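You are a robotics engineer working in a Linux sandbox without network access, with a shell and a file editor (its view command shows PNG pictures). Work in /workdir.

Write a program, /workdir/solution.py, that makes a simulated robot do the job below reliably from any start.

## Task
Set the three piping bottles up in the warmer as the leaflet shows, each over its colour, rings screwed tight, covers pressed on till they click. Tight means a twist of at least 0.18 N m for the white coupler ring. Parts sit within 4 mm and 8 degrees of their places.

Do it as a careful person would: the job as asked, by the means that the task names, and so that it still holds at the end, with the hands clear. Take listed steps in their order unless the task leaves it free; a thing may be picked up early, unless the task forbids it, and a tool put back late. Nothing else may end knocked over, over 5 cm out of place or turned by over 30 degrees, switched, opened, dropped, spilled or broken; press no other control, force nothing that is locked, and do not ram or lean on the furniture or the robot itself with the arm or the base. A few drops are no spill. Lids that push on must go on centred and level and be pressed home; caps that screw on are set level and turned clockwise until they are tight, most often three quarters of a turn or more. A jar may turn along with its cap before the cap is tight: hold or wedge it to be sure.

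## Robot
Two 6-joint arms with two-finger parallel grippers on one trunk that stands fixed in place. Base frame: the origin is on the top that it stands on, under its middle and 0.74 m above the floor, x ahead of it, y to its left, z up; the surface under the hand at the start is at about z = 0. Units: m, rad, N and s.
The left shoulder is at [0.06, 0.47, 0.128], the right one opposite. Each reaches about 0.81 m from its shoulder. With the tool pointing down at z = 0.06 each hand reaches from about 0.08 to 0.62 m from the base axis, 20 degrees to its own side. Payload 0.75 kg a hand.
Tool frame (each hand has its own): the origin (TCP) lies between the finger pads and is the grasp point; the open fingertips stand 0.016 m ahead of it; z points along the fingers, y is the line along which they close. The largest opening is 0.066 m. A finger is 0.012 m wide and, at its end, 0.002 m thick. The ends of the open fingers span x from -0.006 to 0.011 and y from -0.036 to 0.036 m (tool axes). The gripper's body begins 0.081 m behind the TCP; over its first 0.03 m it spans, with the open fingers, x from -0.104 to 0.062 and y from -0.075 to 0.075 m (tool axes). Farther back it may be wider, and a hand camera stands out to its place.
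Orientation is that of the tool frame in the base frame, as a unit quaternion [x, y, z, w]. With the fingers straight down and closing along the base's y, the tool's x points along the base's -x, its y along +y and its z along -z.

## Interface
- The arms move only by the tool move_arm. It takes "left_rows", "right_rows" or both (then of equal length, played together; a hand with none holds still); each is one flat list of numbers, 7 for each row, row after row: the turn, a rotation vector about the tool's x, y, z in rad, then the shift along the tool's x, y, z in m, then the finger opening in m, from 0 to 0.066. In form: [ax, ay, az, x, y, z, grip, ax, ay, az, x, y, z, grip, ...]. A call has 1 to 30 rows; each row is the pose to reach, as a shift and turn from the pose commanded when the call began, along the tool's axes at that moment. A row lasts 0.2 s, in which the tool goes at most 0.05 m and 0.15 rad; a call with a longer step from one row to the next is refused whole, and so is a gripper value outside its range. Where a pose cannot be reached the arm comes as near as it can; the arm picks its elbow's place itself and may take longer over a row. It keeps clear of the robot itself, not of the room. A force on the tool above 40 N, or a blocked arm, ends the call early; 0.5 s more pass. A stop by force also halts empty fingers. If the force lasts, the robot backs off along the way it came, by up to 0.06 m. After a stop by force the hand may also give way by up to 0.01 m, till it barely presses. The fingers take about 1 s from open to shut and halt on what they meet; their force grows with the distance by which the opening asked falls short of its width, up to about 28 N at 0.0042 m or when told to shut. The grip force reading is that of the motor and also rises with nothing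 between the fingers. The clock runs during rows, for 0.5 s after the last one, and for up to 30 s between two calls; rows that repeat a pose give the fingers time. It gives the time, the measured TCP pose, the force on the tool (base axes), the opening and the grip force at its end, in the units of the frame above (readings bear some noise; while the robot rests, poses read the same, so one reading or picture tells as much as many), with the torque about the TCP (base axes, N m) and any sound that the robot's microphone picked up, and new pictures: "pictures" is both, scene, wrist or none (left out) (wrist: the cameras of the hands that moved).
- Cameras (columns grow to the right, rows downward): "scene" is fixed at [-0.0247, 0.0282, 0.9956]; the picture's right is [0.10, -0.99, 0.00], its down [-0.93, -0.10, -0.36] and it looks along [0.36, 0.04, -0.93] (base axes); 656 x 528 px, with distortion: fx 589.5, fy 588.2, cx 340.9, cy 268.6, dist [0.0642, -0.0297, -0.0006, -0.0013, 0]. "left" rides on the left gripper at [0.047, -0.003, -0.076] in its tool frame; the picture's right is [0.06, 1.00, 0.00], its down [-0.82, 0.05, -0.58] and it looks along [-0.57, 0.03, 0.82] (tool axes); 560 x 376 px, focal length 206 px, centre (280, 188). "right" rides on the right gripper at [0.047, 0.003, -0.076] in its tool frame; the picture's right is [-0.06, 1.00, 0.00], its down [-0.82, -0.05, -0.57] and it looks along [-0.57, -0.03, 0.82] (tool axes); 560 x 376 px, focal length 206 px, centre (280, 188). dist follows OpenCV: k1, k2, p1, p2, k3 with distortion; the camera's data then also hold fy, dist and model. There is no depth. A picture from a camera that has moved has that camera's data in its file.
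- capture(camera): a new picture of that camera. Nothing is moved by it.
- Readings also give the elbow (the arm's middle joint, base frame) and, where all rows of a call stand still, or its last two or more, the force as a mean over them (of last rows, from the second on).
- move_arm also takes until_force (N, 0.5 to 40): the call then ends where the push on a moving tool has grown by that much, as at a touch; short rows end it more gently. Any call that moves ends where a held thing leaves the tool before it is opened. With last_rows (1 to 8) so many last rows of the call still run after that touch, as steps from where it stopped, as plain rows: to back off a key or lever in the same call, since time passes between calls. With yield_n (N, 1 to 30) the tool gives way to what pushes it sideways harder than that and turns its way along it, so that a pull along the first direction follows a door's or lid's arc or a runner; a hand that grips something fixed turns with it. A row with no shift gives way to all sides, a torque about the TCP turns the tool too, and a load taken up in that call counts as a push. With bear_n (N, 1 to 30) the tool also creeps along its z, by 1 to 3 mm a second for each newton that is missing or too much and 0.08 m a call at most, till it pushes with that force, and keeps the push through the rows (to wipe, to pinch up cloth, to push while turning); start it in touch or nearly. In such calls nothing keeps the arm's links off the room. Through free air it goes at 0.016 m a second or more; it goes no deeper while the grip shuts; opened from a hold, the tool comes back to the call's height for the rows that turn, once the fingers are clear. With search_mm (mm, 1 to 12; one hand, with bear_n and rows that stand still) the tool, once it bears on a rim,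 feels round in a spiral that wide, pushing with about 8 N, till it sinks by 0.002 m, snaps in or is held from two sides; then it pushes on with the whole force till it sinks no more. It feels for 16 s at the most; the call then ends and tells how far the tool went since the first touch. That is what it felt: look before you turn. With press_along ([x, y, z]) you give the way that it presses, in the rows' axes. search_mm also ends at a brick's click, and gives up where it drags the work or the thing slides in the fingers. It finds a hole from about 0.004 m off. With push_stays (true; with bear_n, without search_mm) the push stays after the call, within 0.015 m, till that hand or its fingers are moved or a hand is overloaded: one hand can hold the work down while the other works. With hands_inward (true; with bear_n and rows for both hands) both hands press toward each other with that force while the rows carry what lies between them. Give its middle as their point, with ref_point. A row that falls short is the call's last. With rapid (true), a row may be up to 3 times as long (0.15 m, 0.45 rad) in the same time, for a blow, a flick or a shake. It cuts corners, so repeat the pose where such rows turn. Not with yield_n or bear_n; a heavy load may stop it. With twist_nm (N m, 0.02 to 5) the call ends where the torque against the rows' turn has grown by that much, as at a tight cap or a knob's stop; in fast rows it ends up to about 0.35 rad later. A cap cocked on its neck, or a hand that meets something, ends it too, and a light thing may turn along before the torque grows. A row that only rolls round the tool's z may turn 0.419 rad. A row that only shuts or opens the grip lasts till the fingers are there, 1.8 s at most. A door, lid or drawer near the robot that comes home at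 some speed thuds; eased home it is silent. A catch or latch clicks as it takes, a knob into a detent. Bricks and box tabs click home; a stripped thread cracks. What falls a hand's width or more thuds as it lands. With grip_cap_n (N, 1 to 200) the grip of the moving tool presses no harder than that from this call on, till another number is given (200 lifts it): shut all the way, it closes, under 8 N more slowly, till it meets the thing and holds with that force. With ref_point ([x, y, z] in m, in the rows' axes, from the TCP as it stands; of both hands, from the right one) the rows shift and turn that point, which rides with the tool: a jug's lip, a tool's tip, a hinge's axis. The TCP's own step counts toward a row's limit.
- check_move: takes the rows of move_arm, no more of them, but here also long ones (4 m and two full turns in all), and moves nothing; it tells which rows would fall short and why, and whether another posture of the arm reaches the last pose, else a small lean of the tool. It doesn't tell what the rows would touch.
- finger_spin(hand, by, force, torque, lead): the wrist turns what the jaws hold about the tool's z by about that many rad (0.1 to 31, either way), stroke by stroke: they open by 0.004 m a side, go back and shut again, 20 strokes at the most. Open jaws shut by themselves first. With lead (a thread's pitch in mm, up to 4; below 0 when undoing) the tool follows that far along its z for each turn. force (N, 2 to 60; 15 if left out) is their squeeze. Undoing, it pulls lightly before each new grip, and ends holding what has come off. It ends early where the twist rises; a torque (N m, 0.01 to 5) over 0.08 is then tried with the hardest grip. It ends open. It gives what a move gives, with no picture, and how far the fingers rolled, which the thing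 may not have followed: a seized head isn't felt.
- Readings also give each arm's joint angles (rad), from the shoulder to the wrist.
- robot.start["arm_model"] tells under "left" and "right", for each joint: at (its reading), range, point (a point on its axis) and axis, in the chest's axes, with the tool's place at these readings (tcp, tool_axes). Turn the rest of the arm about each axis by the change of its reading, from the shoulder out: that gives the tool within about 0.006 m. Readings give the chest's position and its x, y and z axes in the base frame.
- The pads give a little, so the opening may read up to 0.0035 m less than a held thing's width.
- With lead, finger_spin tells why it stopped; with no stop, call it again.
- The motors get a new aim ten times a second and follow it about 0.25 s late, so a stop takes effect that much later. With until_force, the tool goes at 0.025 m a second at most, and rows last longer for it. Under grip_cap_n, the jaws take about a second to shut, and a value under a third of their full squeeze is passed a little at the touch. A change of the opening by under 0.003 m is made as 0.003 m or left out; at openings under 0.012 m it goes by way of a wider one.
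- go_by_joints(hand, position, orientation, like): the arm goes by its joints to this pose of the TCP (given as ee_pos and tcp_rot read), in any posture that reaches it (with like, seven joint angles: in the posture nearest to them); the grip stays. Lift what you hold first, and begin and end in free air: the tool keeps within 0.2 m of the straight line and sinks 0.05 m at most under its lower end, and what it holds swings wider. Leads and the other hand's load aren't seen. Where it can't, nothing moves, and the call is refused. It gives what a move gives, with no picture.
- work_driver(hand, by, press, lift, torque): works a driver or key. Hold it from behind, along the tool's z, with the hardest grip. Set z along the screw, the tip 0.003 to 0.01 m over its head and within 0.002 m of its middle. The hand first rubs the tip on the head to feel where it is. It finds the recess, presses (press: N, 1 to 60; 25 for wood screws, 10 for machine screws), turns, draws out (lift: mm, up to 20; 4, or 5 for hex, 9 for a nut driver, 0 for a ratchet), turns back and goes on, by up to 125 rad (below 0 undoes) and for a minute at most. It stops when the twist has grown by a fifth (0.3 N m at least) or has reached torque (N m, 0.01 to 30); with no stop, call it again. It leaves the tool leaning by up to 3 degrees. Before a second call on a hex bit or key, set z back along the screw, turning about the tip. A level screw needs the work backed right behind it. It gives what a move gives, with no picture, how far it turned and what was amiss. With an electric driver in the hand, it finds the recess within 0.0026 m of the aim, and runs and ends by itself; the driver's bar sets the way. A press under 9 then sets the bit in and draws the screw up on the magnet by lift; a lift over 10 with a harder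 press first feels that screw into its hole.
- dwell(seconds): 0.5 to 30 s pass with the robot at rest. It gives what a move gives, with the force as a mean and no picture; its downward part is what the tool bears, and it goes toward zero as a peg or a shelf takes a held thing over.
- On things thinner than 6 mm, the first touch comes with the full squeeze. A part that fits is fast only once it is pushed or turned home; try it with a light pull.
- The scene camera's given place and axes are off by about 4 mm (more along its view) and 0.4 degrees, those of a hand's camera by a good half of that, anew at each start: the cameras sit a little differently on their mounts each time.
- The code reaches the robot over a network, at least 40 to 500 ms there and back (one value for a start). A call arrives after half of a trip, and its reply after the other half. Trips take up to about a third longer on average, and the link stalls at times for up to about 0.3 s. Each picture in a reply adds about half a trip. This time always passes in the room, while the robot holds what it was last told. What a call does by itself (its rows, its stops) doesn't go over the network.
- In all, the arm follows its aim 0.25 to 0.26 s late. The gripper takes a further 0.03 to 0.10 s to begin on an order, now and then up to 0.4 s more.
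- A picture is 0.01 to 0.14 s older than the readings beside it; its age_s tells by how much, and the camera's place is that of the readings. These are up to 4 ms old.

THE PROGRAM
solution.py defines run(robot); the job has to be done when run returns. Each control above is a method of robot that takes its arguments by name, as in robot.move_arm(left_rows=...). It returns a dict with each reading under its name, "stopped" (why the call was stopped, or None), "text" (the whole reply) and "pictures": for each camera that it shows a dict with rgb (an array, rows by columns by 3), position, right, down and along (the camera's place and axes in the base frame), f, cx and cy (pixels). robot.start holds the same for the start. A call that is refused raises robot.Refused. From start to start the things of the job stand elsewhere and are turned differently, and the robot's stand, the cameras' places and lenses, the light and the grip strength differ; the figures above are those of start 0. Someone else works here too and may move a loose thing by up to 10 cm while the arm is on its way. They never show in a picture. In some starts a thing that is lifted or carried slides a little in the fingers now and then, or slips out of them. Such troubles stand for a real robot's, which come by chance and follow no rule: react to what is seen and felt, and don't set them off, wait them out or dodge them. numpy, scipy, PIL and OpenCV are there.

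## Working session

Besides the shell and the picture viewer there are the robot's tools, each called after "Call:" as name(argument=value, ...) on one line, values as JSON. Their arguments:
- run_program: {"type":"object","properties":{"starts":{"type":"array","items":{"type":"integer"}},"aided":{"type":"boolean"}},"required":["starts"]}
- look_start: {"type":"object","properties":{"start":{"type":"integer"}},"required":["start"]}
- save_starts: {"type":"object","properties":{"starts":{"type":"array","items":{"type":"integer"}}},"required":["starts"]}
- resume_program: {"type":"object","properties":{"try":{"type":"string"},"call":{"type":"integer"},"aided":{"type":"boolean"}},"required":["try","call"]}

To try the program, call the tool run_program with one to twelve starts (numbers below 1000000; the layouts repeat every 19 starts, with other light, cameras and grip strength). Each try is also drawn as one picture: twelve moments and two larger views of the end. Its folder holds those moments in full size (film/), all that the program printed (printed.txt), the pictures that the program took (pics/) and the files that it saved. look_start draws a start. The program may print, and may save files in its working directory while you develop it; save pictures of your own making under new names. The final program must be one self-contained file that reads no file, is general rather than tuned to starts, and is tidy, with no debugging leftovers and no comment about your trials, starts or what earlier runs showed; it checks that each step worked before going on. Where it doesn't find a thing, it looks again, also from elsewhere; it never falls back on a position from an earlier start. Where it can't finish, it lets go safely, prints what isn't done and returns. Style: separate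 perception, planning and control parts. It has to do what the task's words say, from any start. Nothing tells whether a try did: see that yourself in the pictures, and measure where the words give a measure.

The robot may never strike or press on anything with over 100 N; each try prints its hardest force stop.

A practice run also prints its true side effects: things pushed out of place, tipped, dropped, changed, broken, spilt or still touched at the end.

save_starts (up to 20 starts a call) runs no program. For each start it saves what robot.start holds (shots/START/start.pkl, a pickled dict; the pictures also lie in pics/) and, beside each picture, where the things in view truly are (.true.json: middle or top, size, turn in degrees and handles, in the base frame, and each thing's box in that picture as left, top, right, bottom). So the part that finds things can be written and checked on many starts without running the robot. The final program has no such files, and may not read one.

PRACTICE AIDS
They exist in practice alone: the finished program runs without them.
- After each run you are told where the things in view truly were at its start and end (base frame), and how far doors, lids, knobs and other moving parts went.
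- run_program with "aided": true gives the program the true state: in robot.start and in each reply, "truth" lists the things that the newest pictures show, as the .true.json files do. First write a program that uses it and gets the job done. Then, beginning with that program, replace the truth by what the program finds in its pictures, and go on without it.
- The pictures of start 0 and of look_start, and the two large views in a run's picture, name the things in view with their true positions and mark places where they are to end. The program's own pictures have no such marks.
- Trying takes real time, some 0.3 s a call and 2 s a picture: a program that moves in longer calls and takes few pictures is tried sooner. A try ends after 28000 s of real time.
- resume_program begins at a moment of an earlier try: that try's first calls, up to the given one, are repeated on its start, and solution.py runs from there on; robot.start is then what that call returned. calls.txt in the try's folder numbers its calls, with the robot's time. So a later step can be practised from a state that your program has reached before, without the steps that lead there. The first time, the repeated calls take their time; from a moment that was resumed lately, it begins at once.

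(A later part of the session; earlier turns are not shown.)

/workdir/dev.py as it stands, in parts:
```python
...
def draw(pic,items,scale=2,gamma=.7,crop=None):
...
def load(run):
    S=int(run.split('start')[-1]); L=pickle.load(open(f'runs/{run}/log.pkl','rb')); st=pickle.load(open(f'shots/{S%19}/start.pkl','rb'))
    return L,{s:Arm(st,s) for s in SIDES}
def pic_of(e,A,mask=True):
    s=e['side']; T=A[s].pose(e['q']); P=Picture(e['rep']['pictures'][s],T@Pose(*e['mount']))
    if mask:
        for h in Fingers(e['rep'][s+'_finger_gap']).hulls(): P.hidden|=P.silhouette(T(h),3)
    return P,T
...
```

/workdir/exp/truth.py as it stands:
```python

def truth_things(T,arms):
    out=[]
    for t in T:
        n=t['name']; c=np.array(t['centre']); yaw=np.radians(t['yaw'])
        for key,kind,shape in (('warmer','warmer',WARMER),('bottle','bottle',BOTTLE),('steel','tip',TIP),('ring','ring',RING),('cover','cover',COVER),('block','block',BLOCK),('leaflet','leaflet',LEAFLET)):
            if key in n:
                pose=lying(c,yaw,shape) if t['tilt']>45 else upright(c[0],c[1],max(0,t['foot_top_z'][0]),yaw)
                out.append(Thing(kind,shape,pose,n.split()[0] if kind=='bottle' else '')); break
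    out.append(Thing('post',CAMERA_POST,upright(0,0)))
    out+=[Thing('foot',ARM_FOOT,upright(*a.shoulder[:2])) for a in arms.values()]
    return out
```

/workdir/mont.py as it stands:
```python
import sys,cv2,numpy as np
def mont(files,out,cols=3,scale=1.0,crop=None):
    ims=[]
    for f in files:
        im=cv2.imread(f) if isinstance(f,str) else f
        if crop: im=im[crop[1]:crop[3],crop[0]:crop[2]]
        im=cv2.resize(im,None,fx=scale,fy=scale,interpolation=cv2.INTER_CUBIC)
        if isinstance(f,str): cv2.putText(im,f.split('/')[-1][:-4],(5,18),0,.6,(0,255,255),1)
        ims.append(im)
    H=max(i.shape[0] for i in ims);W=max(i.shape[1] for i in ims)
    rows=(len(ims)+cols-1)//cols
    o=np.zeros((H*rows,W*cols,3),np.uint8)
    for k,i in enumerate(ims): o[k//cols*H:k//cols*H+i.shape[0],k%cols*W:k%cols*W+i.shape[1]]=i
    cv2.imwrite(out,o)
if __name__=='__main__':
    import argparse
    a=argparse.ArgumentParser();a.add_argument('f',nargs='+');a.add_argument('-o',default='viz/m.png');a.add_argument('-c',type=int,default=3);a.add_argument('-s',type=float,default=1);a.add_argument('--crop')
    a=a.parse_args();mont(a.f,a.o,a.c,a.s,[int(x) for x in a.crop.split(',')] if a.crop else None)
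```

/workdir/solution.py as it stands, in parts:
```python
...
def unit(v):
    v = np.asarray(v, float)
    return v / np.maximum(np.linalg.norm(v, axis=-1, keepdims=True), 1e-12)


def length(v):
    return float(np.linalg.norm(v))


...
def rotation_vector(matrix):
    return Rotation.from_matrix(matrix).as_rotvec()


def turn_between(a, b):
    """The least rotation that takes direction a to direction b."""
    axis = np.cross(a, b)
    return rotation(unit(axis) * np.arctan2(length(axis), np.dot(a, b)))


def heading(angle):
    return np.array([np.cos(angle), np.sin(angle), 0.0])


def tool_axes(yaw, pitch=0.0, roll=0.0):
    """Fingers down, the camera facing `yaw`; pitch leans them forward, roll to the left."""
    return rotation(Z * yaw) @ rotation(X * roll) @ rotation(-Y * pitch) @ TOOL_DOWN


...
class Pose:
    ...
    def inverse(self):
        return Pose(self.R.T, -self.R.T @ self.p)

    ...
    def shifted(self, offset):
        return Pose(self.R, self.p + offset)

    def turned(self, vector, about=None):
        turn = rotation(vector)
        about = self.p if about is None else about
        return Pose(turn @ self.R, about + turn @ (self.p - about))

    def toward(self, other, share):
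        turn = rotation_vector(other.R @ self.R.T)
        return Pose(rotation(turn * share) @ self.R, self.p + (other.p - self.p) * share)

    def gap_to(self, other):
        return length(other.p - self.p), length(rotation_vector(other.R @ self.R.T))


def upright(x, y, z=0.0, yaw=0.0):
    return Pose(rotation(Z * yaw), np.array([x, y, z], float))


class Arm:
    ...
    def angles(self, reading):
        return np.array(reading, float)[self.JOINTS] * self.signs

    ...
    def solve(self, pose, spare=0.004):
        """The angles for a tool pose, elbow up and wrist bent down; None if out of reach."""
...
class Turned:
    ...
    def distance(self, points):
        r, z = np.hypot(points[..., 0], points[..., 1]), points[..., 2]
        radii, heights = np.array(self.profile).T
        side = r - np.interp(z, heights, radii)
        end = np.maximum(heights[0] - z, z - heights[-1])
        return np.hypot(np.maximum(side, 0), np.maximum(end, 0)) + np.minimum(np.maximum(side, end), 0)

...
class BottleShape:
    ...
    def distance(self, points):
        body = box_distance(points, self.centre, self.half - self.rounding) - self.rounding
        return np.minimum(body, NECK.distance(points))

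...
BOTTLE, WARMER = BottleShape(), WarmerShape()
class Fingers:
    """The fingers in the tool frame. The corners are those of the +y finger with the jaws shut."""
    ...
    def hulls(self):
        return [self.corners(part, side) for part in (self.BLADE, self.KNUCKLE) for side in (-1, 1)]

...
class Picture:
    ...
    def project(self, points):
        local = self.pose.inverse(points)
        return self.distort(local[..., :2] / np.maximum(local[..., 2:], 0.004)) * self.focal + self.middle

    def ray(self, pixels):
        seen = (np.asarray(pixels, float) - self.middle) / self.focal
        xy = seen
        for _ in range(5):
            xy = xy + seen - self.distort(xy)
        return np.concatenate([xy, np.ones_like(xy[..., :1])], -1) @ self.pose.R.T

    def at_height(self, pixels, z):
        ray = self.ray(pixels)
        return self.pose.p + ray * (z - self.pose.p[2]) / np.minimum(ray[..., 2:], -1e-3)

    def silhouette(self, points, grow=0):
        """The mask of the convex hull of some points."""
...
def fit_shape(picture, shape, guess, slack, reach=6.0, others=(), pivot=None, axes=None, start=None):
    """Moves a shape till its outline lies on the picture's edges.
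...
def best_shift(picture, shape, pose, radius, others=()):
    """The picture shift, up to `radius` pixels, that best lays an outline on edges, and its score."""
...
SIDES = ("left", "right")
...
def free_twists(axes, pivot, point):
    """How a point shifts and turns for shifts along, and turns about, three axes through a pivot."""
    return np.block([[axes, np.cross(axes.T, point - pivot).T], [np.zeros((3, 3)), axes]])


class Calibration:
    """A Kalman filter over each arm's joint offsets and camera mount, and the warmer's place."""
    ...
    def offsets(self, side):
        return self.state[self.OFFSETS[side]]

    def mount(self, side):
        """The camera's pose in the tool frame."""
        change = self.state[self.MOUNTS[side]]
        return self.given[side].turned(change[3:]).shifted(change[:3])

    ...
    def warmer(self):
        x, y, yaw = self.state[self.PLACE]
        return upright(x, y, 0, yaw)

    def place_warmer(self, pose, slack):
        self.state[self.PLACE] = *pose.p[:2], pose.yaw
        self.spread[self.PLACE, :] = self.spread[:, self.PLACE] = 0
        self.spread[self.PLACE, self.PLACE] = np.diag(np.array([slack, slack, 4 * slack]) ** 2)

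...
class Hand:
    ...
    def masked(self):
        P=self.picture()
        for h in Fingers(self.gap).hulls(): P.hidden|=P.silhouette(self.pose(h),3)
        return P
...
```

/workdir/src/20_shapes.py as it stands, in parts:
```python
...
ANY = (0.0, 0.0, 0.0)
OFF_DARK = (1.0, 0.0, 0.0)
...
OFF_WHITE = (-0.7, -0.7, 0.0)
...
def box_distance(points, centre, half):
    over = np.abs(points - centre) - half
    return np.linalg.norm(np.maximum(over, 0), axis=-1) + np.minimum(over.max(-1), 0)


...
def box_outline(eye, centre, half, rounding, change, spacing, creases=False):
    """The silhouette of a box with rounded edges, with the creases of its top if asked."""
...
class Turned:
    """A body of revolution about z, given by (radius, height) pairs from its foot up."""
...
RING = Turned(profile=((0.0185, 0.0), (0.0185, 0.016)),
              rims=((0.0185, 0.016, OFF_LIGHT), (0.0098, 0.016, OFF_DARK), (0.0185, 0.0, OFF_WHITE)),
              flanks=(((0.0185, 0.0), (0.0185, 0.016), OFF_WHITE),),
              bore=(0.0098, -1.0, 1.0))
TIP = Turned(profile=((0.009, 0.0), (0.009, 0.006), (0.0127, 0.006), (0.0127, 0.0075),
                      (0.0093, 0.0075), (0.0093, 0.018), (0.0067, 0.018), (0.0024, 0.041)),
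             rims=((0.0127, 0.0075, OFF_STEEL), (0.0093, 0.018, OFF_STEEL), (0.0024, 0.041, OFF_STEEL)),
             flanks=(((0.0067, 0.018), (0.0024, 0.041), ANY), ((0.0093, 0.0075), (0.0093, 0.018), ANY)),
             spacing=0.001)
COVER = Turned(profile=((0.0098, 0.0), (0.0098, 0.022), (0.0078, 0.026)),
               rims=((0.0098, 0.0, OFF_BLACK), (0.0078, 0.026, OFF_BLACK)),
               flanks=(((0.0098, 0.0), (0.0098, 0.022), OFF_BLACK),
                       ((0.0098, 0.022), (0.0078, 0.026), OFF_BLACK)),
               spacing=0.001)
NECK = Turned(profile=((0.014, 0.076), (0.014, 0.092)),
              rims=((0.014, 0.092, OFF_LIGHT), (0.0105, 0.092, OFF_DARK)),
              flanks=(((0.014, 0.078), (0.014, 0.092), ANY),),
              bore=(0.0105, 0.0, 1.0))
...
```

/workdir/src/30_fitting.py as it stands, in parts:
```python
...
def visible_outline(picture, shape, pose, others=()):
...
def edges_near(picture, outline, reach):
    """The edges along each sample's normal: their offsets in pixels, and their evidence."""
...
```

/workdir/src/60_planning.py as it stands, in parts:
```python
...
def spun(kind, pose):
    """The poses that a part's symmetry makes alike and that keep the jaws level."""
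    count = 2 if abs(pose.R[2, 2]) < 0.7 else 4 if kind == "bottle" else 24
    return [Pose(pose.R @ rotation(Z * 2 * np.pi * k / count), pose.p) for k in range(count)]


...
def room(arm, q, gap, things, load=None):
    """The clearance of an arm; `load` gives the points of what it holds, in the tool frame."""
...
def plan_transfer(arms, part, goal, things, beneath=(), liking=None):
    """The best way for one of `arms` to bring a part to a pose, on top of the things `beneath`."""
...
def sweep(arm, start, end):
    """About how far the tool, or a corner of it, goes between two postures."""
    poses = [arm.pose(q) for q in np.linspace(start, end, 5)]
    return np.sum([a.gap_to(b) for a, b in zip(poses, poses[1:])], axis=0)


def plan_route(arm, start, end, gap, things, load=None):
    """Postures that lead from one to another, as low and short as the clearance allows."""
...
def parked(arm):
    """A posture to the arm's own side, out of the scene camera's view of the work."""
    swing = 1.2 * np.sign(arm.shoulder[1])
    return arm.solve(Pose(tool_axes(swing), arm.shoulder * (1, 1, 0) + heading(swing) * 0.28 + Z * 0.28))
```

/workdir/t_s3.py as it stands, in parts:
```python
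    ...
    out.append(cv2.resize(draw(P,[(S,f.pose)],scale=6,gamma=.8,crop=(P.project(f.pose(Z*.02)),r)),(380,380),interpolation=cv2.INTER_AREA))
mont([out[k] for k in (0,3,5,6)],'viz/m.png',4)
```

```bash
cd /workdir; cat > src/70_control.py <<'E'


# ----------------------------------------------------------------------------
# Control: one hand
# ----------------------------------------------------------------------------
class Setback(Exception):
    """A step did not work out; it may be tried again."""


class Hand:
    """Moves an arm along paths of joint angles, making up for its offsets and its friction."""

    FRICTION_LAG = np.array([0.004, 0.012, 0.008, 0.0035, 0.004, 0.004])
    WIDE_OPEN = 0.066

    def __init__(self, robot, side, calibration):
        self.robot, self.side, self.calibration = robot, side, calibration
        self.arm = calibration.arms[side]
        self.opening = self.WIDE_OPEN
        self.read(robot.start)
        self.command = self.reading

    def read(self, reply):
        self.reply = reply
        self.reading = self.arm.angles(reply[self.side + "_joint angles"])
        self.gap = reply[self.side + "_finger_gap"]
        self.shot = reply["pictures"].get(self.side)

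    @property
    def q(self):
        return self.reading + self.calibration.offsets(self.side)

    @property
    def pose(self):
        return self.arm.pose(self.q)

    def picture(self, mask_fingers=True):
        if self.shot is None:
            self.shot = self.robot.capture(camera=self.side)["pictures"][self.side]
        tool = self.pose
        picture = Picture(self.shot, tool @ self.calibration.mount(self.side))
        for hull in Fingers(self.gap).hulls() if mask_fingers else ():
            picture.hidden |= picture.silhouette(tool(hull), grow=3)
        return picture

    def send(self, commands, look=False, **options):
        """Plays joint commands as rows, in as many calls as they need."""
        for first in range(0, len(commands), 30):
            chunk = commands[first:first + 30]
            origin = self.arm.pose(self.command).inverse
            rows = []
            for command in chunk:
                row = origin @ self.arm.pose(command)
                rows += [float(value) for value in (*rotation_vector(row.R), *row.p, self.opening)]
            if look and first + 30 >= len(commands):
                options["pictures"] = "wrist"
            self.read(self.robot.move_arm(**{self.side + "_rows": rows}, **options))
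            self.command = self.reading if self.reply["stopped"] else chunk[-1]
            trace_call(self, options)  #dev
            if self.reply["stopped"]:
                break

    def follow(self, path, touching=False, **options):
        lag, before, commands = self.command - self.reading, self.q, []
        for q in path:
            lag = np.where(np.abs(q - before) > 0.0008, np.sign(q - before) * self.FRICTION_LAG, lag)
            commands.append(q - self.calibration.offsets(self.side) + lag)
            before = q
        self.send(commands, **options)
        if not touching:
            self.command = self.reading + np.clip(self.command - self.reading, -self.FRICTION_LAG, self.FRICTION_LAG)

    def travel(self, route, pace=1.0, look=False):
        """Goes through some postures, easing from each to the next."""
        path, start = [], self.q
        for end in route:
            shift, turn = sweep(self.arm, start, end)
            if shift > 0.003 or turn > 0.02:
                count = int(np.ceil(max(shift / 0.055, turn / 0.24) / pace)) + 1
                shares = np.arange(1, count + 1) / count
                path += [start + (end - start) * share for share in shares ** 2 * (3 - 2 * shares)]
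                start = end
        self.follow(path + [route[-1]], rapid=True, look=look)
        if self.reply["stopped"]:
            raise Setback(f"the {self.side} arm was stopped: {self.reply['stopped']}")

    def line_to(self, pose, step):
        start = self.pose
        shift, turn = start.gap_to(pose)
        count = max(1, int(np.ceil(max(shift / step, turn / 0.08))))
        path = [self.arm.solve(start.toward(pose, (k + 1) / count), spare=0.001) for k in range(count)]
        if any(q is None for q in path) or np.abs(np.diff([self.q, *path], axis=0)).max() > 0.8:
            raise Setback(f"the {self.side} arm cannot reach there")
        return path

    def glide(self, pose, step=0.015, **options):
        """Goes straight to a pose, by `step` a row."""
        path = self.line_to(pose, step)
        self.follow(path + path[-1:], **options)

    def grip(self, opening, force=200, look=False):
        self.opening = opening
        self.send([self.command], look=look, grip_cap_n=force)
E
cat > src/50_finding.py <<'E'


# ----------------------------------------------------------------------------
# Perception: measuring a thing that is about where it is expected
# ----------------------------------------------------------------------------
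def occluders(picture, thing, things):
    """The shapes that may stand between the camera and a thing."""
    sight = np.linspace(thing.centre, picture.pose.p, 40)
    return [(other.shape, other.pose) for other in things if other is not thing
            and other.shape.distance(other.pose.inverse(sight)).min() < thing.shape.radius + 0.02]


def measure(picture, thing, things, search, lift=0.0015, tilt=0.008, spin=0.1):
    """Fits a thing that may lie `search` metres from its pose, on the same level."""
    others, centre = occluders(picture, thing, things), thing.centre
    pixel = picture.project(centre)
    scale = picture.focal[0] / length(centre - picture.pose.p)
    shift = best_shift(picture, thing.shape, thing.pose, max(3.0, search * scale), others)[0]
    start = thing.pose.shifted(picture.at_height(pixel + shift, centre[2]) - centre)
    return fit_shape(picture, thing.shape, start, (0.004, 0.004, lift, tilt, tilt, spin),
                     reach=min(8.0, 3.0 + 0.0015 * scale), others=others, pivot=start(Z * thing.shape.height / 2))


def measure_held(picture, shape, tool, hold, slide=0.002, swing=0.04):
    """Fits a part between the fingers, where it can slide along the pads and swing between them."""
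    return fit_shape(picture, shape, tool @ hold, (slide, 0.0004, slide, 0.01, swing, 0.01),
                     reach=3 + slide * 2500, pivot=tool(PAD), axes=tool.R)
E
cat > exp/dev0.py <<'E'

import pickle, time, os, sys
np.set_printoptions(precision=1,suppress=True,linewidth=200)
LOG=[]
OUT=open('log.txt','w')
def trace(*a): print(*a,file=OUT,flush=True)
def save(): pickle.dump(LOG,open('log.pkl','wb'))
def trace_call(h,options):
    r=h.reply; s=h.side; c=h.calibration
    f=sys._getframe(1); names=[]
    while f and f.f_code.co_name!='run': names.append(f.f_code.co_name); f=f.f_back
    tag='<'.join([n for n in names if n not in('send','follow')][:3])
    LOG.append(dict(side=s,tag=tag,rep=r,q=h.q,command=h.command.copy(),raw=h.reading,state=c.state.copy(),mount=(c.mount(s).R,c.mount(s).p),options=dict(options)))
    extra={k:v for k,v in r.items() if not k.startswith(('left','right','chest')) and k not in('stopped','text','clock','pictures','truth')}
    trace(len(LOG)-1,tag,s[0],'t=%.1f'%r['clock'],h.pose.p*1e3,'cmd',(h.arm.pose(h.command).p-h.arm.pose(h.reading).p)*1e3,'F',r[s+'_contact_force'],'T',r[s+'_ft_torque'],'gap',h.gap,r[s+'_finger_force'],r['stopped'] or '',extra or '')
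def trace_fit(what,fit,expected,shape):
    LOG[-1].setdefault('fits',[]).append((what,fit.pose.R,fit.pose.p,fit.score))
    trace('   fit',what,'%.2f n=%d'%(fit.score,fit.count),(fit.pose(Z*shape.height/2)-expected(Z*shape.height/2))*1e3,np.degrees(rotation_vector(fit.pose.R@expected.R.T)))
E
cat > exp/sk0.py <<'E'

class Job:
    def __init__(self,robot):
        self.robot=robot; self.cal=Calibration(robot.start)
        self.hands={s:Hand(robot,s,self.cal) for s in SIDES}
        self.things=truth_things(robot.start['truth'],self.cal.arms)
        self.warmer=[t for t in self.things if t.kind=='warmer'][0]
        self.cal.place_warmer(self.warmer.pose,.001); self.stacks=[[],[],[]]
    def go(self,h,q,part=None,hold=None,look=False):
        route=plan_route(h.arm,h.q,q,h.gap,[t for t in self.things if t is not part],hold(part.shape.hull) if part else None)
        h.travel(route,pace=.8 if part else 1,look=look)
    def see_fingers(self,h):
        P=h.picture(False); T=h.pose
        f=fit_shape(P,Fingers(h.gap),T,[.003]*3+[.006]*3,reach=10,pivot=P.pose.p)
        G=free_twists(np.eye(3),T.p,P.pose.p); f.information=G.T@f.information@G
        if f.score>.6: self.cal.see_fingers(h.side,h.q,f)
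    def see_warmer(self,h,radius=25,held=()):
        P=h.masked() if False else h.picture(); g=self.cal.warmer; self.warmer.pose=g
        others=occluders(P,self.warmer,[t for t in self.things if t.kind=='bottle'])+list(held)
        sh,sc=best_shift(P,WARMER,g,radius,others); u=P.project(g(WARMER.centre)); R=turn_between(unit(P.ray(u)),unit(P.ray(u+sh)))
        f=fit_shape(P,WARMER,g.turned(rotation_vector(R),P.pose.p),[.01]*3+[.06]*3 if radius>10 else [.003]*3+[.01]*3,reach=8 if radius>10 else 5,others=others)
        trace_fit('warmer',f,g,WARMER)
        T=h.pose
        if f.score>.5 and self.cal.see_warmer(h.side,h.q,f):
            self.warmer.pose=self.cal.warmer
            return self.cal.warmer@f.pose.inverse@T
        trace('   rejected'); return T
    def calibrate(self,s,N=7):
        h=self.hands[s]; Q=[]; rng=np.random.default_rng(1)
        for g in (.04,.066): h.grip(g,look=True); self.see_fingers(h)
        for _ in range(5000):
            R=tool_axes(rng.uniform(-np.pi,np.pi),rng.choice([0,0,-.25,.4,.7]),rng.choice([0,0,0,.25,-.25]))
            look=R@unit([-.25,0,.95]); p=self.warmer.centre-look*rng.uniform(.2,.34)-R@[.047,0,-.075]
            if p[2]<.14: continue
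            q=h.arm.solve(Pose(R,p),.01)
            if q is None or abs(q[5])>2.6 or q[4]<.3 or room(h.arm,q,.066,self.things)<.04: continue
            Q.append(q)
            if len(Q)==N: break
        Q.sort(key=lambda q:q[5])
        for q in Q: self.go(h,q,look=True); self.see_warmer(h)
    def take(self,part,plan,force=200):
        h=self.hands[plan.side]; grip=GRIPS[part.kind]; hold=plan.hold
        rel=part.pose.inverse@plan.take.tool
        h.opening=grip.opening; self.go(h,plan.take.above,look=True)
        for dz,search in ((.022,.012),(0,.004),(None,.003)):
            f=measure(h.picture(),part,self.things,search,spin=.001 if part.kind in('tip','ring') else .1); trace_fit(part.kind,f,part.pose,part.shape)
            if f.score>.35: part.pose=f.pose
            level=part.pose.turned(rotation_vector(turn_between(part.pose.R[:,2],Z)) if part.pose.R[2,2]>.7 else np.zeros(3),part.centre)
            tool=level@rel
            trace('   err',(tool.p-h.pose.p)*1e3)
            if dz is not None: h.glide(tool.shifted(Z*dz),look=True)
        before=h.pose.inverse@part.pose
        h.grip(0,force,look=True)
        h.glide(h.pose.shifted(Z*STAND_OFF),look=True)
        hold=Pose(before.R,before.p*[1,0,1]+[0,-(before.R@(Z*grip.height))[1],0])
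        f=measure_held(h.picture(),part.shape,h.pose,hold); trace_fit('held '+part.kind,f,h.pose@hold,part.shape)
        hold=h.pose.inverse@f.pose; trace('   hold vs plan',(hold(Z*grip.height)-PAD)*1e3,np.degrees(rotation_vector(hold.R@plan.hold.R.T)))
        return hold
    def hover(self,part,plan,hold,goal,heights,tol=.0007):
        """goal: function giving the part's goal pose"""
        h=self.hands[plan.side]
        for k,dz in enumerate(heights):
            for it in range(5):
                T=self.see_warmer(h,8,[(part.shape,h.pose@hold)])
                place=min(spun(part.kind,goal()),key=lambda p:p.gap_to(T@hold)[1])
                if part.kind!='bottle': place=Pose(turn_between((T@hold).R[:,2],place.R[:,2])@(T@hold).R,place.p)
                want=place.shifted(Z*dz); err=want.p-(T@hold).p
                trace('   hover',dz,err*1e3,np.degrees(rotation_vector(want.R@(T@hold).R.T)))
                if it and length(err[:2])<(tol if k==len(heights)-1 else .003) and abs(err[2])<.003: break
                if it<4: h.glide(want@hold.inverse@T.inverse@h.pose,look=True)
        return T
E
cat > exp/e7.py <<'E'

def run(robot):
  try:
    J=Job(robot); h=J.hands['left']
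    for x in J.hands.values(): x.travel([parked(x.arm)],look=True); J.see_fingers(x)
    pickle.dump(robot.capture(camera='scene'),open('scene.pkl','wb'))
    J.calibrate('left'); A={'left':h.arm}
    for k,c in enumerate(('orange','green','purple')):
        b=[t for t in J.things if t.colour==c][0]; goal=lambda: J.cal.warmer@upright((k-1)*.075,0,.016)
        plan=plan_transfer(A,b,goal(),J.things)
        hold=J.take(b,plan); J.go(h,plan.give.above,b,hold,look=True)
        T=J.hover(b,plan,hold,goal,(.035,))
        off=[0,.0015,.003][k]*heading(1.0); P=h.pose.shifted(off)
        h.glide(P.shifted(-Z*.016),step=.004,look=True,touching=True); T=J.see_warmer(h,8,[(b.shape,h.pose@hold)])
        print(c,'after plain',((T@hold).p-goal().p)*1e3)
        if (T@hold).p[2]>.042:
            d=h.pose.R.T@-Z
            h.send([h.command]*2,look=True,bear_n=5,search_mm=4,press_along=[float(v) for v in d]); h.command=h.reading; print(h.reply['text'][:400].split('left_ee')[0],h.reply['stopped'])
            T=J.see_warmer(h,8,[(b.shape,h.pose@hold)]); print('after search',((T@hold).p-goal().p)*1e3)
        h.glide(h.pose.shifted(-Z*((T@hold).p[2]-.016+.005)),step=.008,look=True,touching=True); T=J.see_warmer(h,8,[(b.shape,h.pose@hold)])
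        print('down',((T@hold).p-goal().p)*1e3)
        h.grip(.056,look=True); b.pose=goal(); h.glide(h.pose.shifted(Z*.06),look=True); J.see_warmer(h,8)
        f=measure(h.picture(),b,J.things,.004); trace_fit('bottle',f,b.pose,BOTTLE); J.stacks[k].append(b)
    pickle.dump((J.cal.state,J.cal.spread,[(t.kind,t.colour,t.pose.R,t.pose.p) for t in J.things],{s:(x.command,x.opening) for s,x in J.hands.items()},{s:(g.R,g.p) for s,g in J.cal.given.items()}),open('job.pkl','wb'))
  finally: save()
E
cat > mk.sh <<'E'
#!/bin/bash
cd /workdir; cat src/*.py exp/dev0.py exp/truth.py "$@" > solution.py; python3 -m py_compile solution.py
E
./mk.sh exp/sk0.py exp/e7.py
```

```text
(no output)
```

Call:
run_program(starts=[4,17], aided=true)

```text
start 4: the program ran to its end; ended at 123 s after 50 calls; force stops 0; side effects: none; picture: runs/010_start4/film.png
truly, at the start (base frame, m): melt warmer middle [0.252, 0.228, 0.023], turned 178.0 degrees; orange piping bottle middle [0.506, 0.353, 0.046], turned -11.0 degrees; steel piping tip middle [0.235, 0.065, 0.021], turned -152.0 degrees; green piping bottle middle [0.263, 0.369, 0.046], turned 117.0 degrees; steel piping tip middle [0.31, 0.081, 0.021], turned 82.0 degrees; purple piping bottle middle [0.27, -0.016, 0.046], turned 44.0 degrees; steel piping tip middle [0.229, -0.145, 0.021], turned -150.0 degrees; white coupler ring middle [0.469, 0.112, 0.008], turned -61.0 degrees; black tip cover middle [0.47, -0.176, 0.01], turned -7.0 degrees; white coupler ring middle [0.37, -0.026, 0.008], turned 117.0 degrees; black tip cover middle [0.163, -0.276, 0.01], turned 100.0 degrees; white coupler ring middle [0.089, -0.04, 0.008], turned 17.0 degrees; black tip cover middle [0.173, 0.018, 0.01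], turned 16.0 degrees; nozzle block middle [0.36, -0.16, 0.007], turned -90.0 degrees; leaflet middle [0.653, 0.177, 0.133], turned -90.0 degrees
truly, at the end (base frame, m): melt warmer middle [0.253, 0.228, 0.023], turned 178.0 degrees; orange piping bottle middle [0.328, 0.224, 0.06], turned 88.0 degrees; steel piping tip middle [0.235, 0.065, 0.021], turned -152.0 degrees; green piping bottle middle [0.254, 0.229, 0.06], turned 178.0 degrees; steel piping tip middle [0.31, 0.081, 0.021], turned 82.0 degrees; purple piping bottle middle [0.179, 0.232, 0.06], turned 87.0 degrees; steel piping tip middle [0.229, -0.145, 0.021], turned -150.0 degrees; white coupler ring middle [0.469, 0.112, 0.008], turned -61.0 degrees; black tip cover middle [0.47, -0.176, 0.01], turned -7.0 degrees; white coupler ring middle [0.37, -0.026, 0.008], turned 117.0 degrees; black tip cover middle [0.163, -0.276, 0.01], turned 100.0 degrees; white coupler ring middle [0.089, -0.04, 0.008], turned 17.0 degrees; black tip cover middle [0.173, 0.018, 0.01], turned 16.0 degrees; nozzle block middle [0.36, -0.16, 0.007], turned -90.0 degrees
orange after plain [ 1.1 -0.2 21.4]
down [ 1.6 -0.6 -2.7]
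green after plain [ 0.7  0.6 17. ]
down [ 0.9  1.  -3.5]
purple after plain [ 1.   0.8 17.9]
down [ 1.7  0.7 -2.9]

start 17: the program ran to its end; ended at 87 s after 49 calls; force stops 0; side effects: none; picture: runs/010_start17/film.png
truly, at the start (base frame, m): melt warmer middle [0.316, 0.194, 0.023], turned 169.0 degrees; orange piping bottle middle [0.178, 0.364, 0.046], turned -24.0 degrees; steel piping tip middle [0.356, -0.051, 0.021], turned -115.0 degrees; green piping bottle middle [0.305, 0.007, 0.046], turned 74.0 degrees; steel piping tip middle [0.14, -0.026, 0.021], turned -141.0 degrees; purple piping bottle middle [0.249, 0.336, 0.046], turned -33.0 degrees; steel piping tip middle [0.233, -0.273, 0.021], turned 99.0 degrees; white coupler ring middle [0.434, -0.023, 0.008], turned -88.0 degrees; black tip cover middle [0.138, -0.294, 0.01], turned -175.0 degrees; white coupler ring middle [0.191, -0.197, 0.008], turned 155.0 degrees; black tip cover middle [0.205, -0.349, 0.01], turned 34.0 degrees; white coupler ring middle [0.339, -0.136, 0.008], turned 173.0 degrees; black tip cover middle [0.282, -0.381, 0.01], turned 111.0 degrees; nozzle block middle [0.41, -0.26, 0.007], turned -90.0 degrees; leaflet middle [0.669, 0.1, 0.133], turned -77.0 degrees
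truly, at the end (base frame, m): melt warmer middle [0.316, 0.194, 0.023], turned 169.0 degrees; orange piping bottle middle [0.39, 0.179, 0.06], turned -11.0 degrees; steel piping tip middle [0.356, -0.051, 0.021], turned -115.0 degrees; green piping bottle middle [0.317, 0.194, 0.06], turned 169.0 degrees; steel piping tip middle [0.14, -0.026, 0.021], turned -141.0 degrees; purple piping bottle middle [0.243, 0.208, 0.06], turned -10.0 degrees; steel piping tip middle [0.233, -0.273, 0.021], turned 99.0 degrees; white coupler ring middle [0.434, -0.023, 0.008], turned -88.0 degrees; black tip cover middle [0.138, -0.294, 0.01], turned -175.0 degrees; white coupler ring middle [0.191, -0.197, 0.008], turned 155.0 degrees; black tip cover middle [0.205, -0.349, 0.01], turned 34.0 degrees; white coupler ring middle [0.339, -0.136, 0.008], turned 173.0 degrees; black tip cover middle [0.282, -0.381, 0.01], turned 111.0 degrees; leaflet middle [0.669, 0.1, 0.133], turned -77.0 degrees
orange after plain [-0.4 -0.5 20.6]
down [ 0.4 -1.2 -3.2]
green after plain [-0.6  1.  17.8]
down [ 0.6  0.7 -4.4]
purple after plain [ 1.2  0.6 16.4]
down [ 2.4  0.3 -4.1]
```

```bash
cd /workdir; sed -n '20,85p' runs/010_start17/log.txt | cut -c1-190; cat > t_v.py <<'E'
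from dev import *
run=sys.argv[1]; L,A=load(run); out=[]
SH={'warmer':WARMER,'bottle':BOTTLE,'tip':TIP,'ring':RING,'cover':COVER,'neck':NECK}
sc=float(sys.argv[2]); cols=int(sys.argv[3])
for a in sys.argv[4:]:
    k=int(a.split(':')[0]); e=L[k]; P,T=pic_of(e,A,False)
    items=[(SH[w.split()[-1]],Pose(R,p)) for w,R,p,s in e.get('fits',[]) if w.split()[-1] in SH]
    r=int(a.split(':')[1]) if ':' in a else 0
    c=P.project(T([0,0,.02]))
    im=draw(P,items,scale=4 if r else 2,gamma=.7,crop=(c,r) if r else None); im=cv2.resize(im,None,fx=sc*(90/r/1.5 if r else .5),fy=sc*(90/r/1.5 if r else .5),interpolation=cv2.INTER_AREA)
    cv2.putText(im,str(k),(5,18),0,.6,(0,255,255),1); out.append(im)
mont(out,'viz/m.png',cols)
E
```

```text
   fit bottle 0.72 n=229 [ 3.9  0.8 -3.6] [ 0.  -0.1 -1.3]
   err [  6.4   0.  -58.9]
12 glide<take l t=28.3 [180.6 364.9  86.8] cmd [ 3.   1.2 -2.7] F [0.1, -0.7, 1.9] T [0.05, 0.12, 0.05] gap 0.0659 0.2  
   fit bottle 0.70 n=225 [ 0.3 -0.  -0.6] [0.1 1.1 1.2]
   err [  4.5  -1.4 -21.4]
13 glide<take l t=29.6 [182.7 363.9  63.2] cmd [ 0.1  1.3 -1.5] F [0.6, 0.2, 1.0] T [0.09, 0.1, -0.01] gap 0.0659 0.1  
   fit bottle 0.57 n=222 [ 0.7 -0.2 -0.3] [0.6 0.8 1.1]
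   err [ 3.1 -0.5  1.8]
14 grip<take l t=30.9 [182.5 363.8  62.9] cmd [-0.1  1.1 -1.3] F [-0.9, 0.3, 5.7] T [-0.01, -0.04, 0.01] gap 0.0394 31.8  
15 glide<take l t=32.5 [182.  364.  116.6] cmd [ 2.5 -0.5  5.3] F [0.2, -0.5, -4.2] T [-0.1, -0.09, 0.01] gap 0.0394 32.1  
   fit held bottle 0.53 n=195 [ 0.7 -0.5 -0.5] [0.1 0.3 0. ]
   hold vs plan [-4.1 -0.1 -2.2] [ 0.4  1.7 -0.6]
16 travel<go l t=36.0 [393.5 176.5 135.4] cmd [-1.8  0.4 -2.3] F [1.8, -0.5, 0.6] T [0.09, 0.09, -0.04] gap 0.0394 31.6  
   fit warmer 0.86 n=86 [ 0.7 -0.7  0.8] [-0. -0.  0.]
   hover 0.035 [ -0.6   1.6 -15.4] [-0.5 -2.3 -0.7]
17 glide<hover l t=37.3 [389.2 179.1 112.7] cmd [-0.8 -0.5  9.9] F [7.0, -5.0, -1.0] T [0.04, 0.12, -0.01] gap 0.0394 32.0  
   fit warmer 0.86 n=64 [ 0.7 -0.5  0.4] [-0.1  0.1  0.1]
   hover 0.035 [ 2.7 -1.4  6.8] [-0.9 -1.2  0.4]
18 glide<hover l t=38.4 [392.4 180.3 119.7] cmd [-1.3  1.   2.7] F [6.8, -5.5, -2.0] T [0.02, 0.12, 0.04] gap 0.0394 32.1  
   fit warmer 0.88 n=78 [ 0.3 -0.   0.1] [-0.   0.1 -0. ]
   hover 0.035 [-2.6 -1.2 -0.6] [ 0.   0.3 -0. ]
19 glide<hover l t=39.5 [390.1 179.1 119.6] cmd [-2.9 -0.9  2.3] F [4.4, -3.6, -2.1] T [0.03, -0.08, -0.02] gap 0.0394 32.2  
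   fit warmer 0.88 n=79 [ 0.1 -0.6  0.5] [-0.1  0.1  0.1]
   hover 0.035 [-0.3 -0.3  0. ] [ 0.2  0.1 -0.2]
20 glide l t=41.2 [390.  179.4 105.1] cmd [-2.5 -0.8 -8.8] F [0.1, 0.1, 0.1] T [0.11, 0.09, -0.03] gap 0.0394 31.9  
   fit warmer 0.87 n=75 [1.3 0.1 0.5] [0.2 0.1 0.1]
21 glide l t=42.9 [389.1 179.   80.6] cmd [-2.4 -0.  -8.4] F [-0.2, 0.4, 0.7] T [0.04, 0.14, 0.02] gap 0.0394 31.7  
   fit warmer 0.85 n=68 [ 0.2  0.1 -0.2] [-0.   0.1  0. ]
22 grip l t=44.2 [389.4 178.8  80.6] cmd [-2.7  0.2 -8.3] F [1.0, -0.4, 1.3] T [0.06, 0.06, -0.02] gap 0.0563 0.0  
23 glide l t=45.9 [387.3 177.9 143.1] cmd [ 1.8 -0.8  5. ] F [0.3, 0.3, -2.4] T [-0.03, -0.08, 0.04] gap 0.0563 0.0  
   fit warmer 0.87 n=128 [-0.4 -0.8  0.9] [0.1 0.5 0.1]
   fit bottle 0.69 n=215 [-0.2 -1.2 -3.3] [-0.  -0.   0.1]
24 travel<go<take l t=49.8 [305.5   5.5 125.9] cmd [-2.4  0.5  3.1] F [5.4, -9.6, 1.2] T [0.15, 0.13, 0.01] gap 0.0643 0.0  
   fit bottle 0.66 n=226 [-1.  -0.9 -4.1] [ 0.8 -0.6 -0.9]
   err [ -1.8  -0.4 -60. ]
25 glide<take l t=51.3 [305.6   5.7  90.9] cmd [ -1.5   1.6 -11.5] F [0.1, -0.5, 1.3] T [0.13, 0.03, -0.04] gap 0.0643 0.1  
   fit bottle 0.65 n=222 [ 0.2 -1.1 -0.2] [ 1.2 -0.8 -0.1]
   err [ -1.7  -1.7 -25.2]
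26 glide<take l t=52.5 [304.9   3.8  66.3] cmd [-0.9  2.6 -9.1] F [0.7, -0.5, 2.1] T [0.12, 0.01, -0.03] gap 0.0643 0.0  
   fit bottle 0.54 n=222 [0.1 0.  1.6] [ 0.2 -0.3  0. ]
   err [-0.8  0.3  1.1]
27 grip<take l t=53.8 [303.7   4.4  62.6] cmd [ 0.7  1.4 -3.7] F [1.0, -0.4, 3.7] T [-0.06, 0.05, -0.02] gap 0.0394 31.8  
28 glide<take l t=55.4 [302.9   4.8 111.5] cmd [ 2.4 -0.7 14.6] F [1.2, -0.8, -4.5] T [-0.15, -0.03, 0.01] gap 0.0394 32.1  
   fit held bottle 0.39 n=201 [-0.4  0.1  1.7] [0.5 0.2 0.3]
   hold vs plan [-0.7 -0.4 -2.8] [  4.7   1.  179.6]
29 travel<go l t=59.4 [318.5 195.7 142.8] cmd [ 0.9 -0.4 -8.7] F [0.1, 0.6, 0.7] T [0.11, 0.09, 0.0] gap 0.0394 32.1  
   fit warmer 0.71 n=89 [-0.1  0.5 -0.7] [ 0.3  0.  -0.4]
   hover 0.035 [  2.3  -2.6 -25.4] [-0.2 -2.7 -1.1]
30 glide<hover l t=60.6 [315.  194.  113.1] cmd [ 1.   0.3 -2.5] F [0.9, -0.9, 0.9] T [0.06, 0.14, 0.04] gap 0.0394 32.2  
   fit warmer 0.77 n=82 [ 0.3 -0.2  0. ] [-0.1 -0.   0.1]
   hover 0.035 [ 4.1 -0.9  5.1] [-0.3 -0.8  0.3]
31 glide<hover l t=61.7 [318.1 196.3 116.9] cmd [ 2.8 -2.6  8.1] F [2.5, -2.7, -3.1] T [0.06, 0.11, 0.02] gap 0.0394 31.8  
   fit warmer 0.80 n=83 [ 0.5  0.3 -0.2] [ 0.1 -0.1  0.2]
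   hover 0.035 [-0.1 -2.7  1.1] [ 0.   0.1 -0.1]
32 glide<hover l t=62.8 [317.5 193.8 117.8] cmd [ 0.3 -2.7 -1.9] F [-2.9, 3.5, -0.9] T [0.01, 0.08, 0.01] gap 0.0394 31.9  
   fit warmer 0.79 n=85 [-0.1 -0.1  0. ] [-0.3  0.1  0.1]
   hover 0.035 [-0.1 -0.6  0.4] [-0.4  0.5 -0.1]
33 glide l t=64.7 [317.5 194.2 101.3] cmd [-1.6  1.5 -6.1] F [-0.1, -0.2, 0.9] T [0.09, 0.09, -0.01] gap 0.0394 32.3  
   fit warmer 0.86 n=90 [ 0.9 -0.2  0.3] [-0.  -0.1  0. ]
34 glide l t=66.2 [318.3 194.6  78.2] cmd [-2.7  1.5 -6.3] F [-0.1, 0.3, 1.3] T [-0.02, -0.01, -0.05] gap 0.0394 32.4  
   fit warmer 0.89 n=81 [ 0.5  0.3 -0.6] [0.2 0.  0.1]
35 grip l t=67.3 [317.8 195.   77.1] cmd [-2.3  1.1 -5.2] F [-1.1, 1.7, 0.8] T [-0.1, -0.09, 0.04] gap 0.0563 0.1  
36 glide l t=68.9 [317.9 194.1 138.2] cmd [ 0.2 -0.7  5.7] F [0.9, -1.2, -4.5] T [-0.11, -0.09, 0.01] gap 0.0563 0.2  
   fit warmer 0.89 n=141 [-0.4 -0.5  0.3] [-0.1  0.1  0. ]
   fit bottle 0.62 n=210 [ 0.1  0.4 -3.3] [ 0.   0.1 -0.2]
37 travel<go<take l t=71.1 [250.6 335.1 123.8] cmd [-2.1  1.5 -3.7] F [1.0, 0.1, 3.1] T [0.08, 0.05, -0.01] gap 0.0643 0.0  
```

```bash
cd /workdir; python3 t_v.py 010_start17 1 3 12:120 15:120 19:120 24:120 28:120 36:120
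```

```text
(no output)
```

View /workdir/viz/m.png

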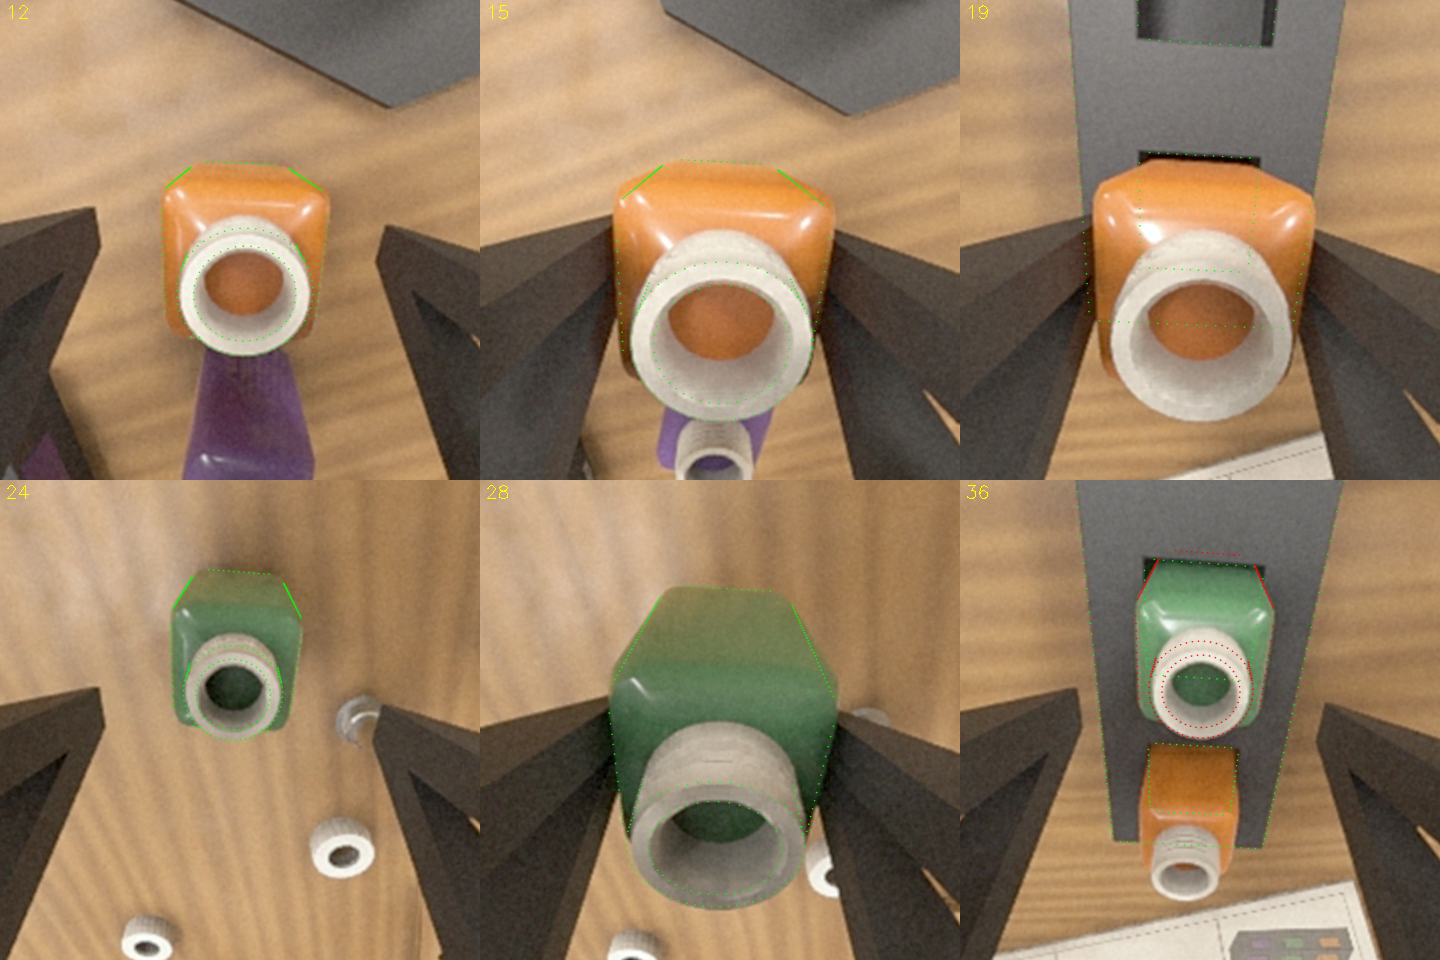

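```bash
cd /workdir; cat > t_b.py <<'E'
from dev import *
V=[]
for run in ('010_start17','010_start4'):
    L,A=load(run)
    for e in L:
        for w,R,p,s in e.get('fits',[]):
            if w=='bottle' and 'take' in e['tag']:
                P,T=pic_of(e,A); V.append((P,upright(p[0],p[1],0,Pose(R,p).yaw)))
print(len(V))
def mk(p):
    hw,hb,ro,rn,ri,top=np.array(p)*1e-3
    N=Turned(profile=((rn, hb), (rn, top)),rims=((rn, top, OFF_WHITE), (ri, top, OFF_DARK),(rn,hb,ANY)),flanks=(((rn, hb), (rn, top), ANY),),bore=(ri, 0.0, 1.0))
    class B(BottleShape):
        centre,half,rounding=np.array([0,0,hb/2]),np.array([hw,hw,hb/2]),ro
        def hides(self,points): return (box_distance(points,self.centre,self.half-self.rounding)-self.rounding<-3e-4)|N.hides(points)
        def outline(self,eye): return np.vstack(box_outline(eye,self.centre,self.half,self.rounding,ANY,.002)+[N.outline(eye)])
    return B()
def cost(p,show=False):
    S=mk(p); tot=0; out=[]
    for P,g in V:
        f=fit_shape(P,S,g,[.003,.003,.0007,.002,.002,.05],reach=4.1)
        o=visible_outline(P,S,f.pose); off,ev=edges_near(P,o,3); tot+=(ev*np.exp(-.5*(off/.7)**2)).max(1).mean()
        if show: print(round(f.score,2),f.pose.p[2]*1e3); out.append(cv2.resize(draw(P,[(S,f.pose)],scale=4,crop=(P.project(f.pose(Z*.07)),.04*206/length(P.pose.p-f.pose(Z*.07)))),(400,400),interpolation=cv2.INTER_AREA))
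    if show: mont([out[k] for k in (1,3,5,7)],'viz/m.png',4)
    return -tot/len(V)
p=np.array([20,76,5,13.5,10.3,92.])
for it in range(3):
    for k,st in enumerate([.25,1,.7,.25,.25,.5]):
        c=[cost(p+np.eye(6)[k]*st*d) for d in (-2,-1,0,1,2)]; p[k]+=st*(np.argmin(c)-2)
    print(p,min(c))
cost(p,True)
E
python3 t_b.py | tr '\n' ';'
```

```text
18;[20.25 76.    5.   13.25 10.05 93.  ] -0.5593560693891305;[20.   74.    5.   12.75  9.8  93.  ] -0.6096647758732046;[20.   74.    5.   12.75  9.8  93.  ] -0.6096647758732046;0.87 -0.9037034597615672;0.81 -1.176737503407201;0.77 -1.2027906946912086;0.8 -0.8571886252494677;0.73 -1.0617172932566197;0.55 -0.41898342566357755;0.84 -0.6635770782573356;0.76 -0.6784122491284791;0.69 -0.5961012908953262;0.8 0.16429654619238762;0.74 -0.7081612074995787;0.66 -1.3923560037969345;0.79 -1.1858578034895773;0.74 -1.3197319878416065;0.66 -1.1188145698873784;0.76 -0.4905863338191764;0.71 0.15362106065957204;0.65 0.5557451498462682;
```

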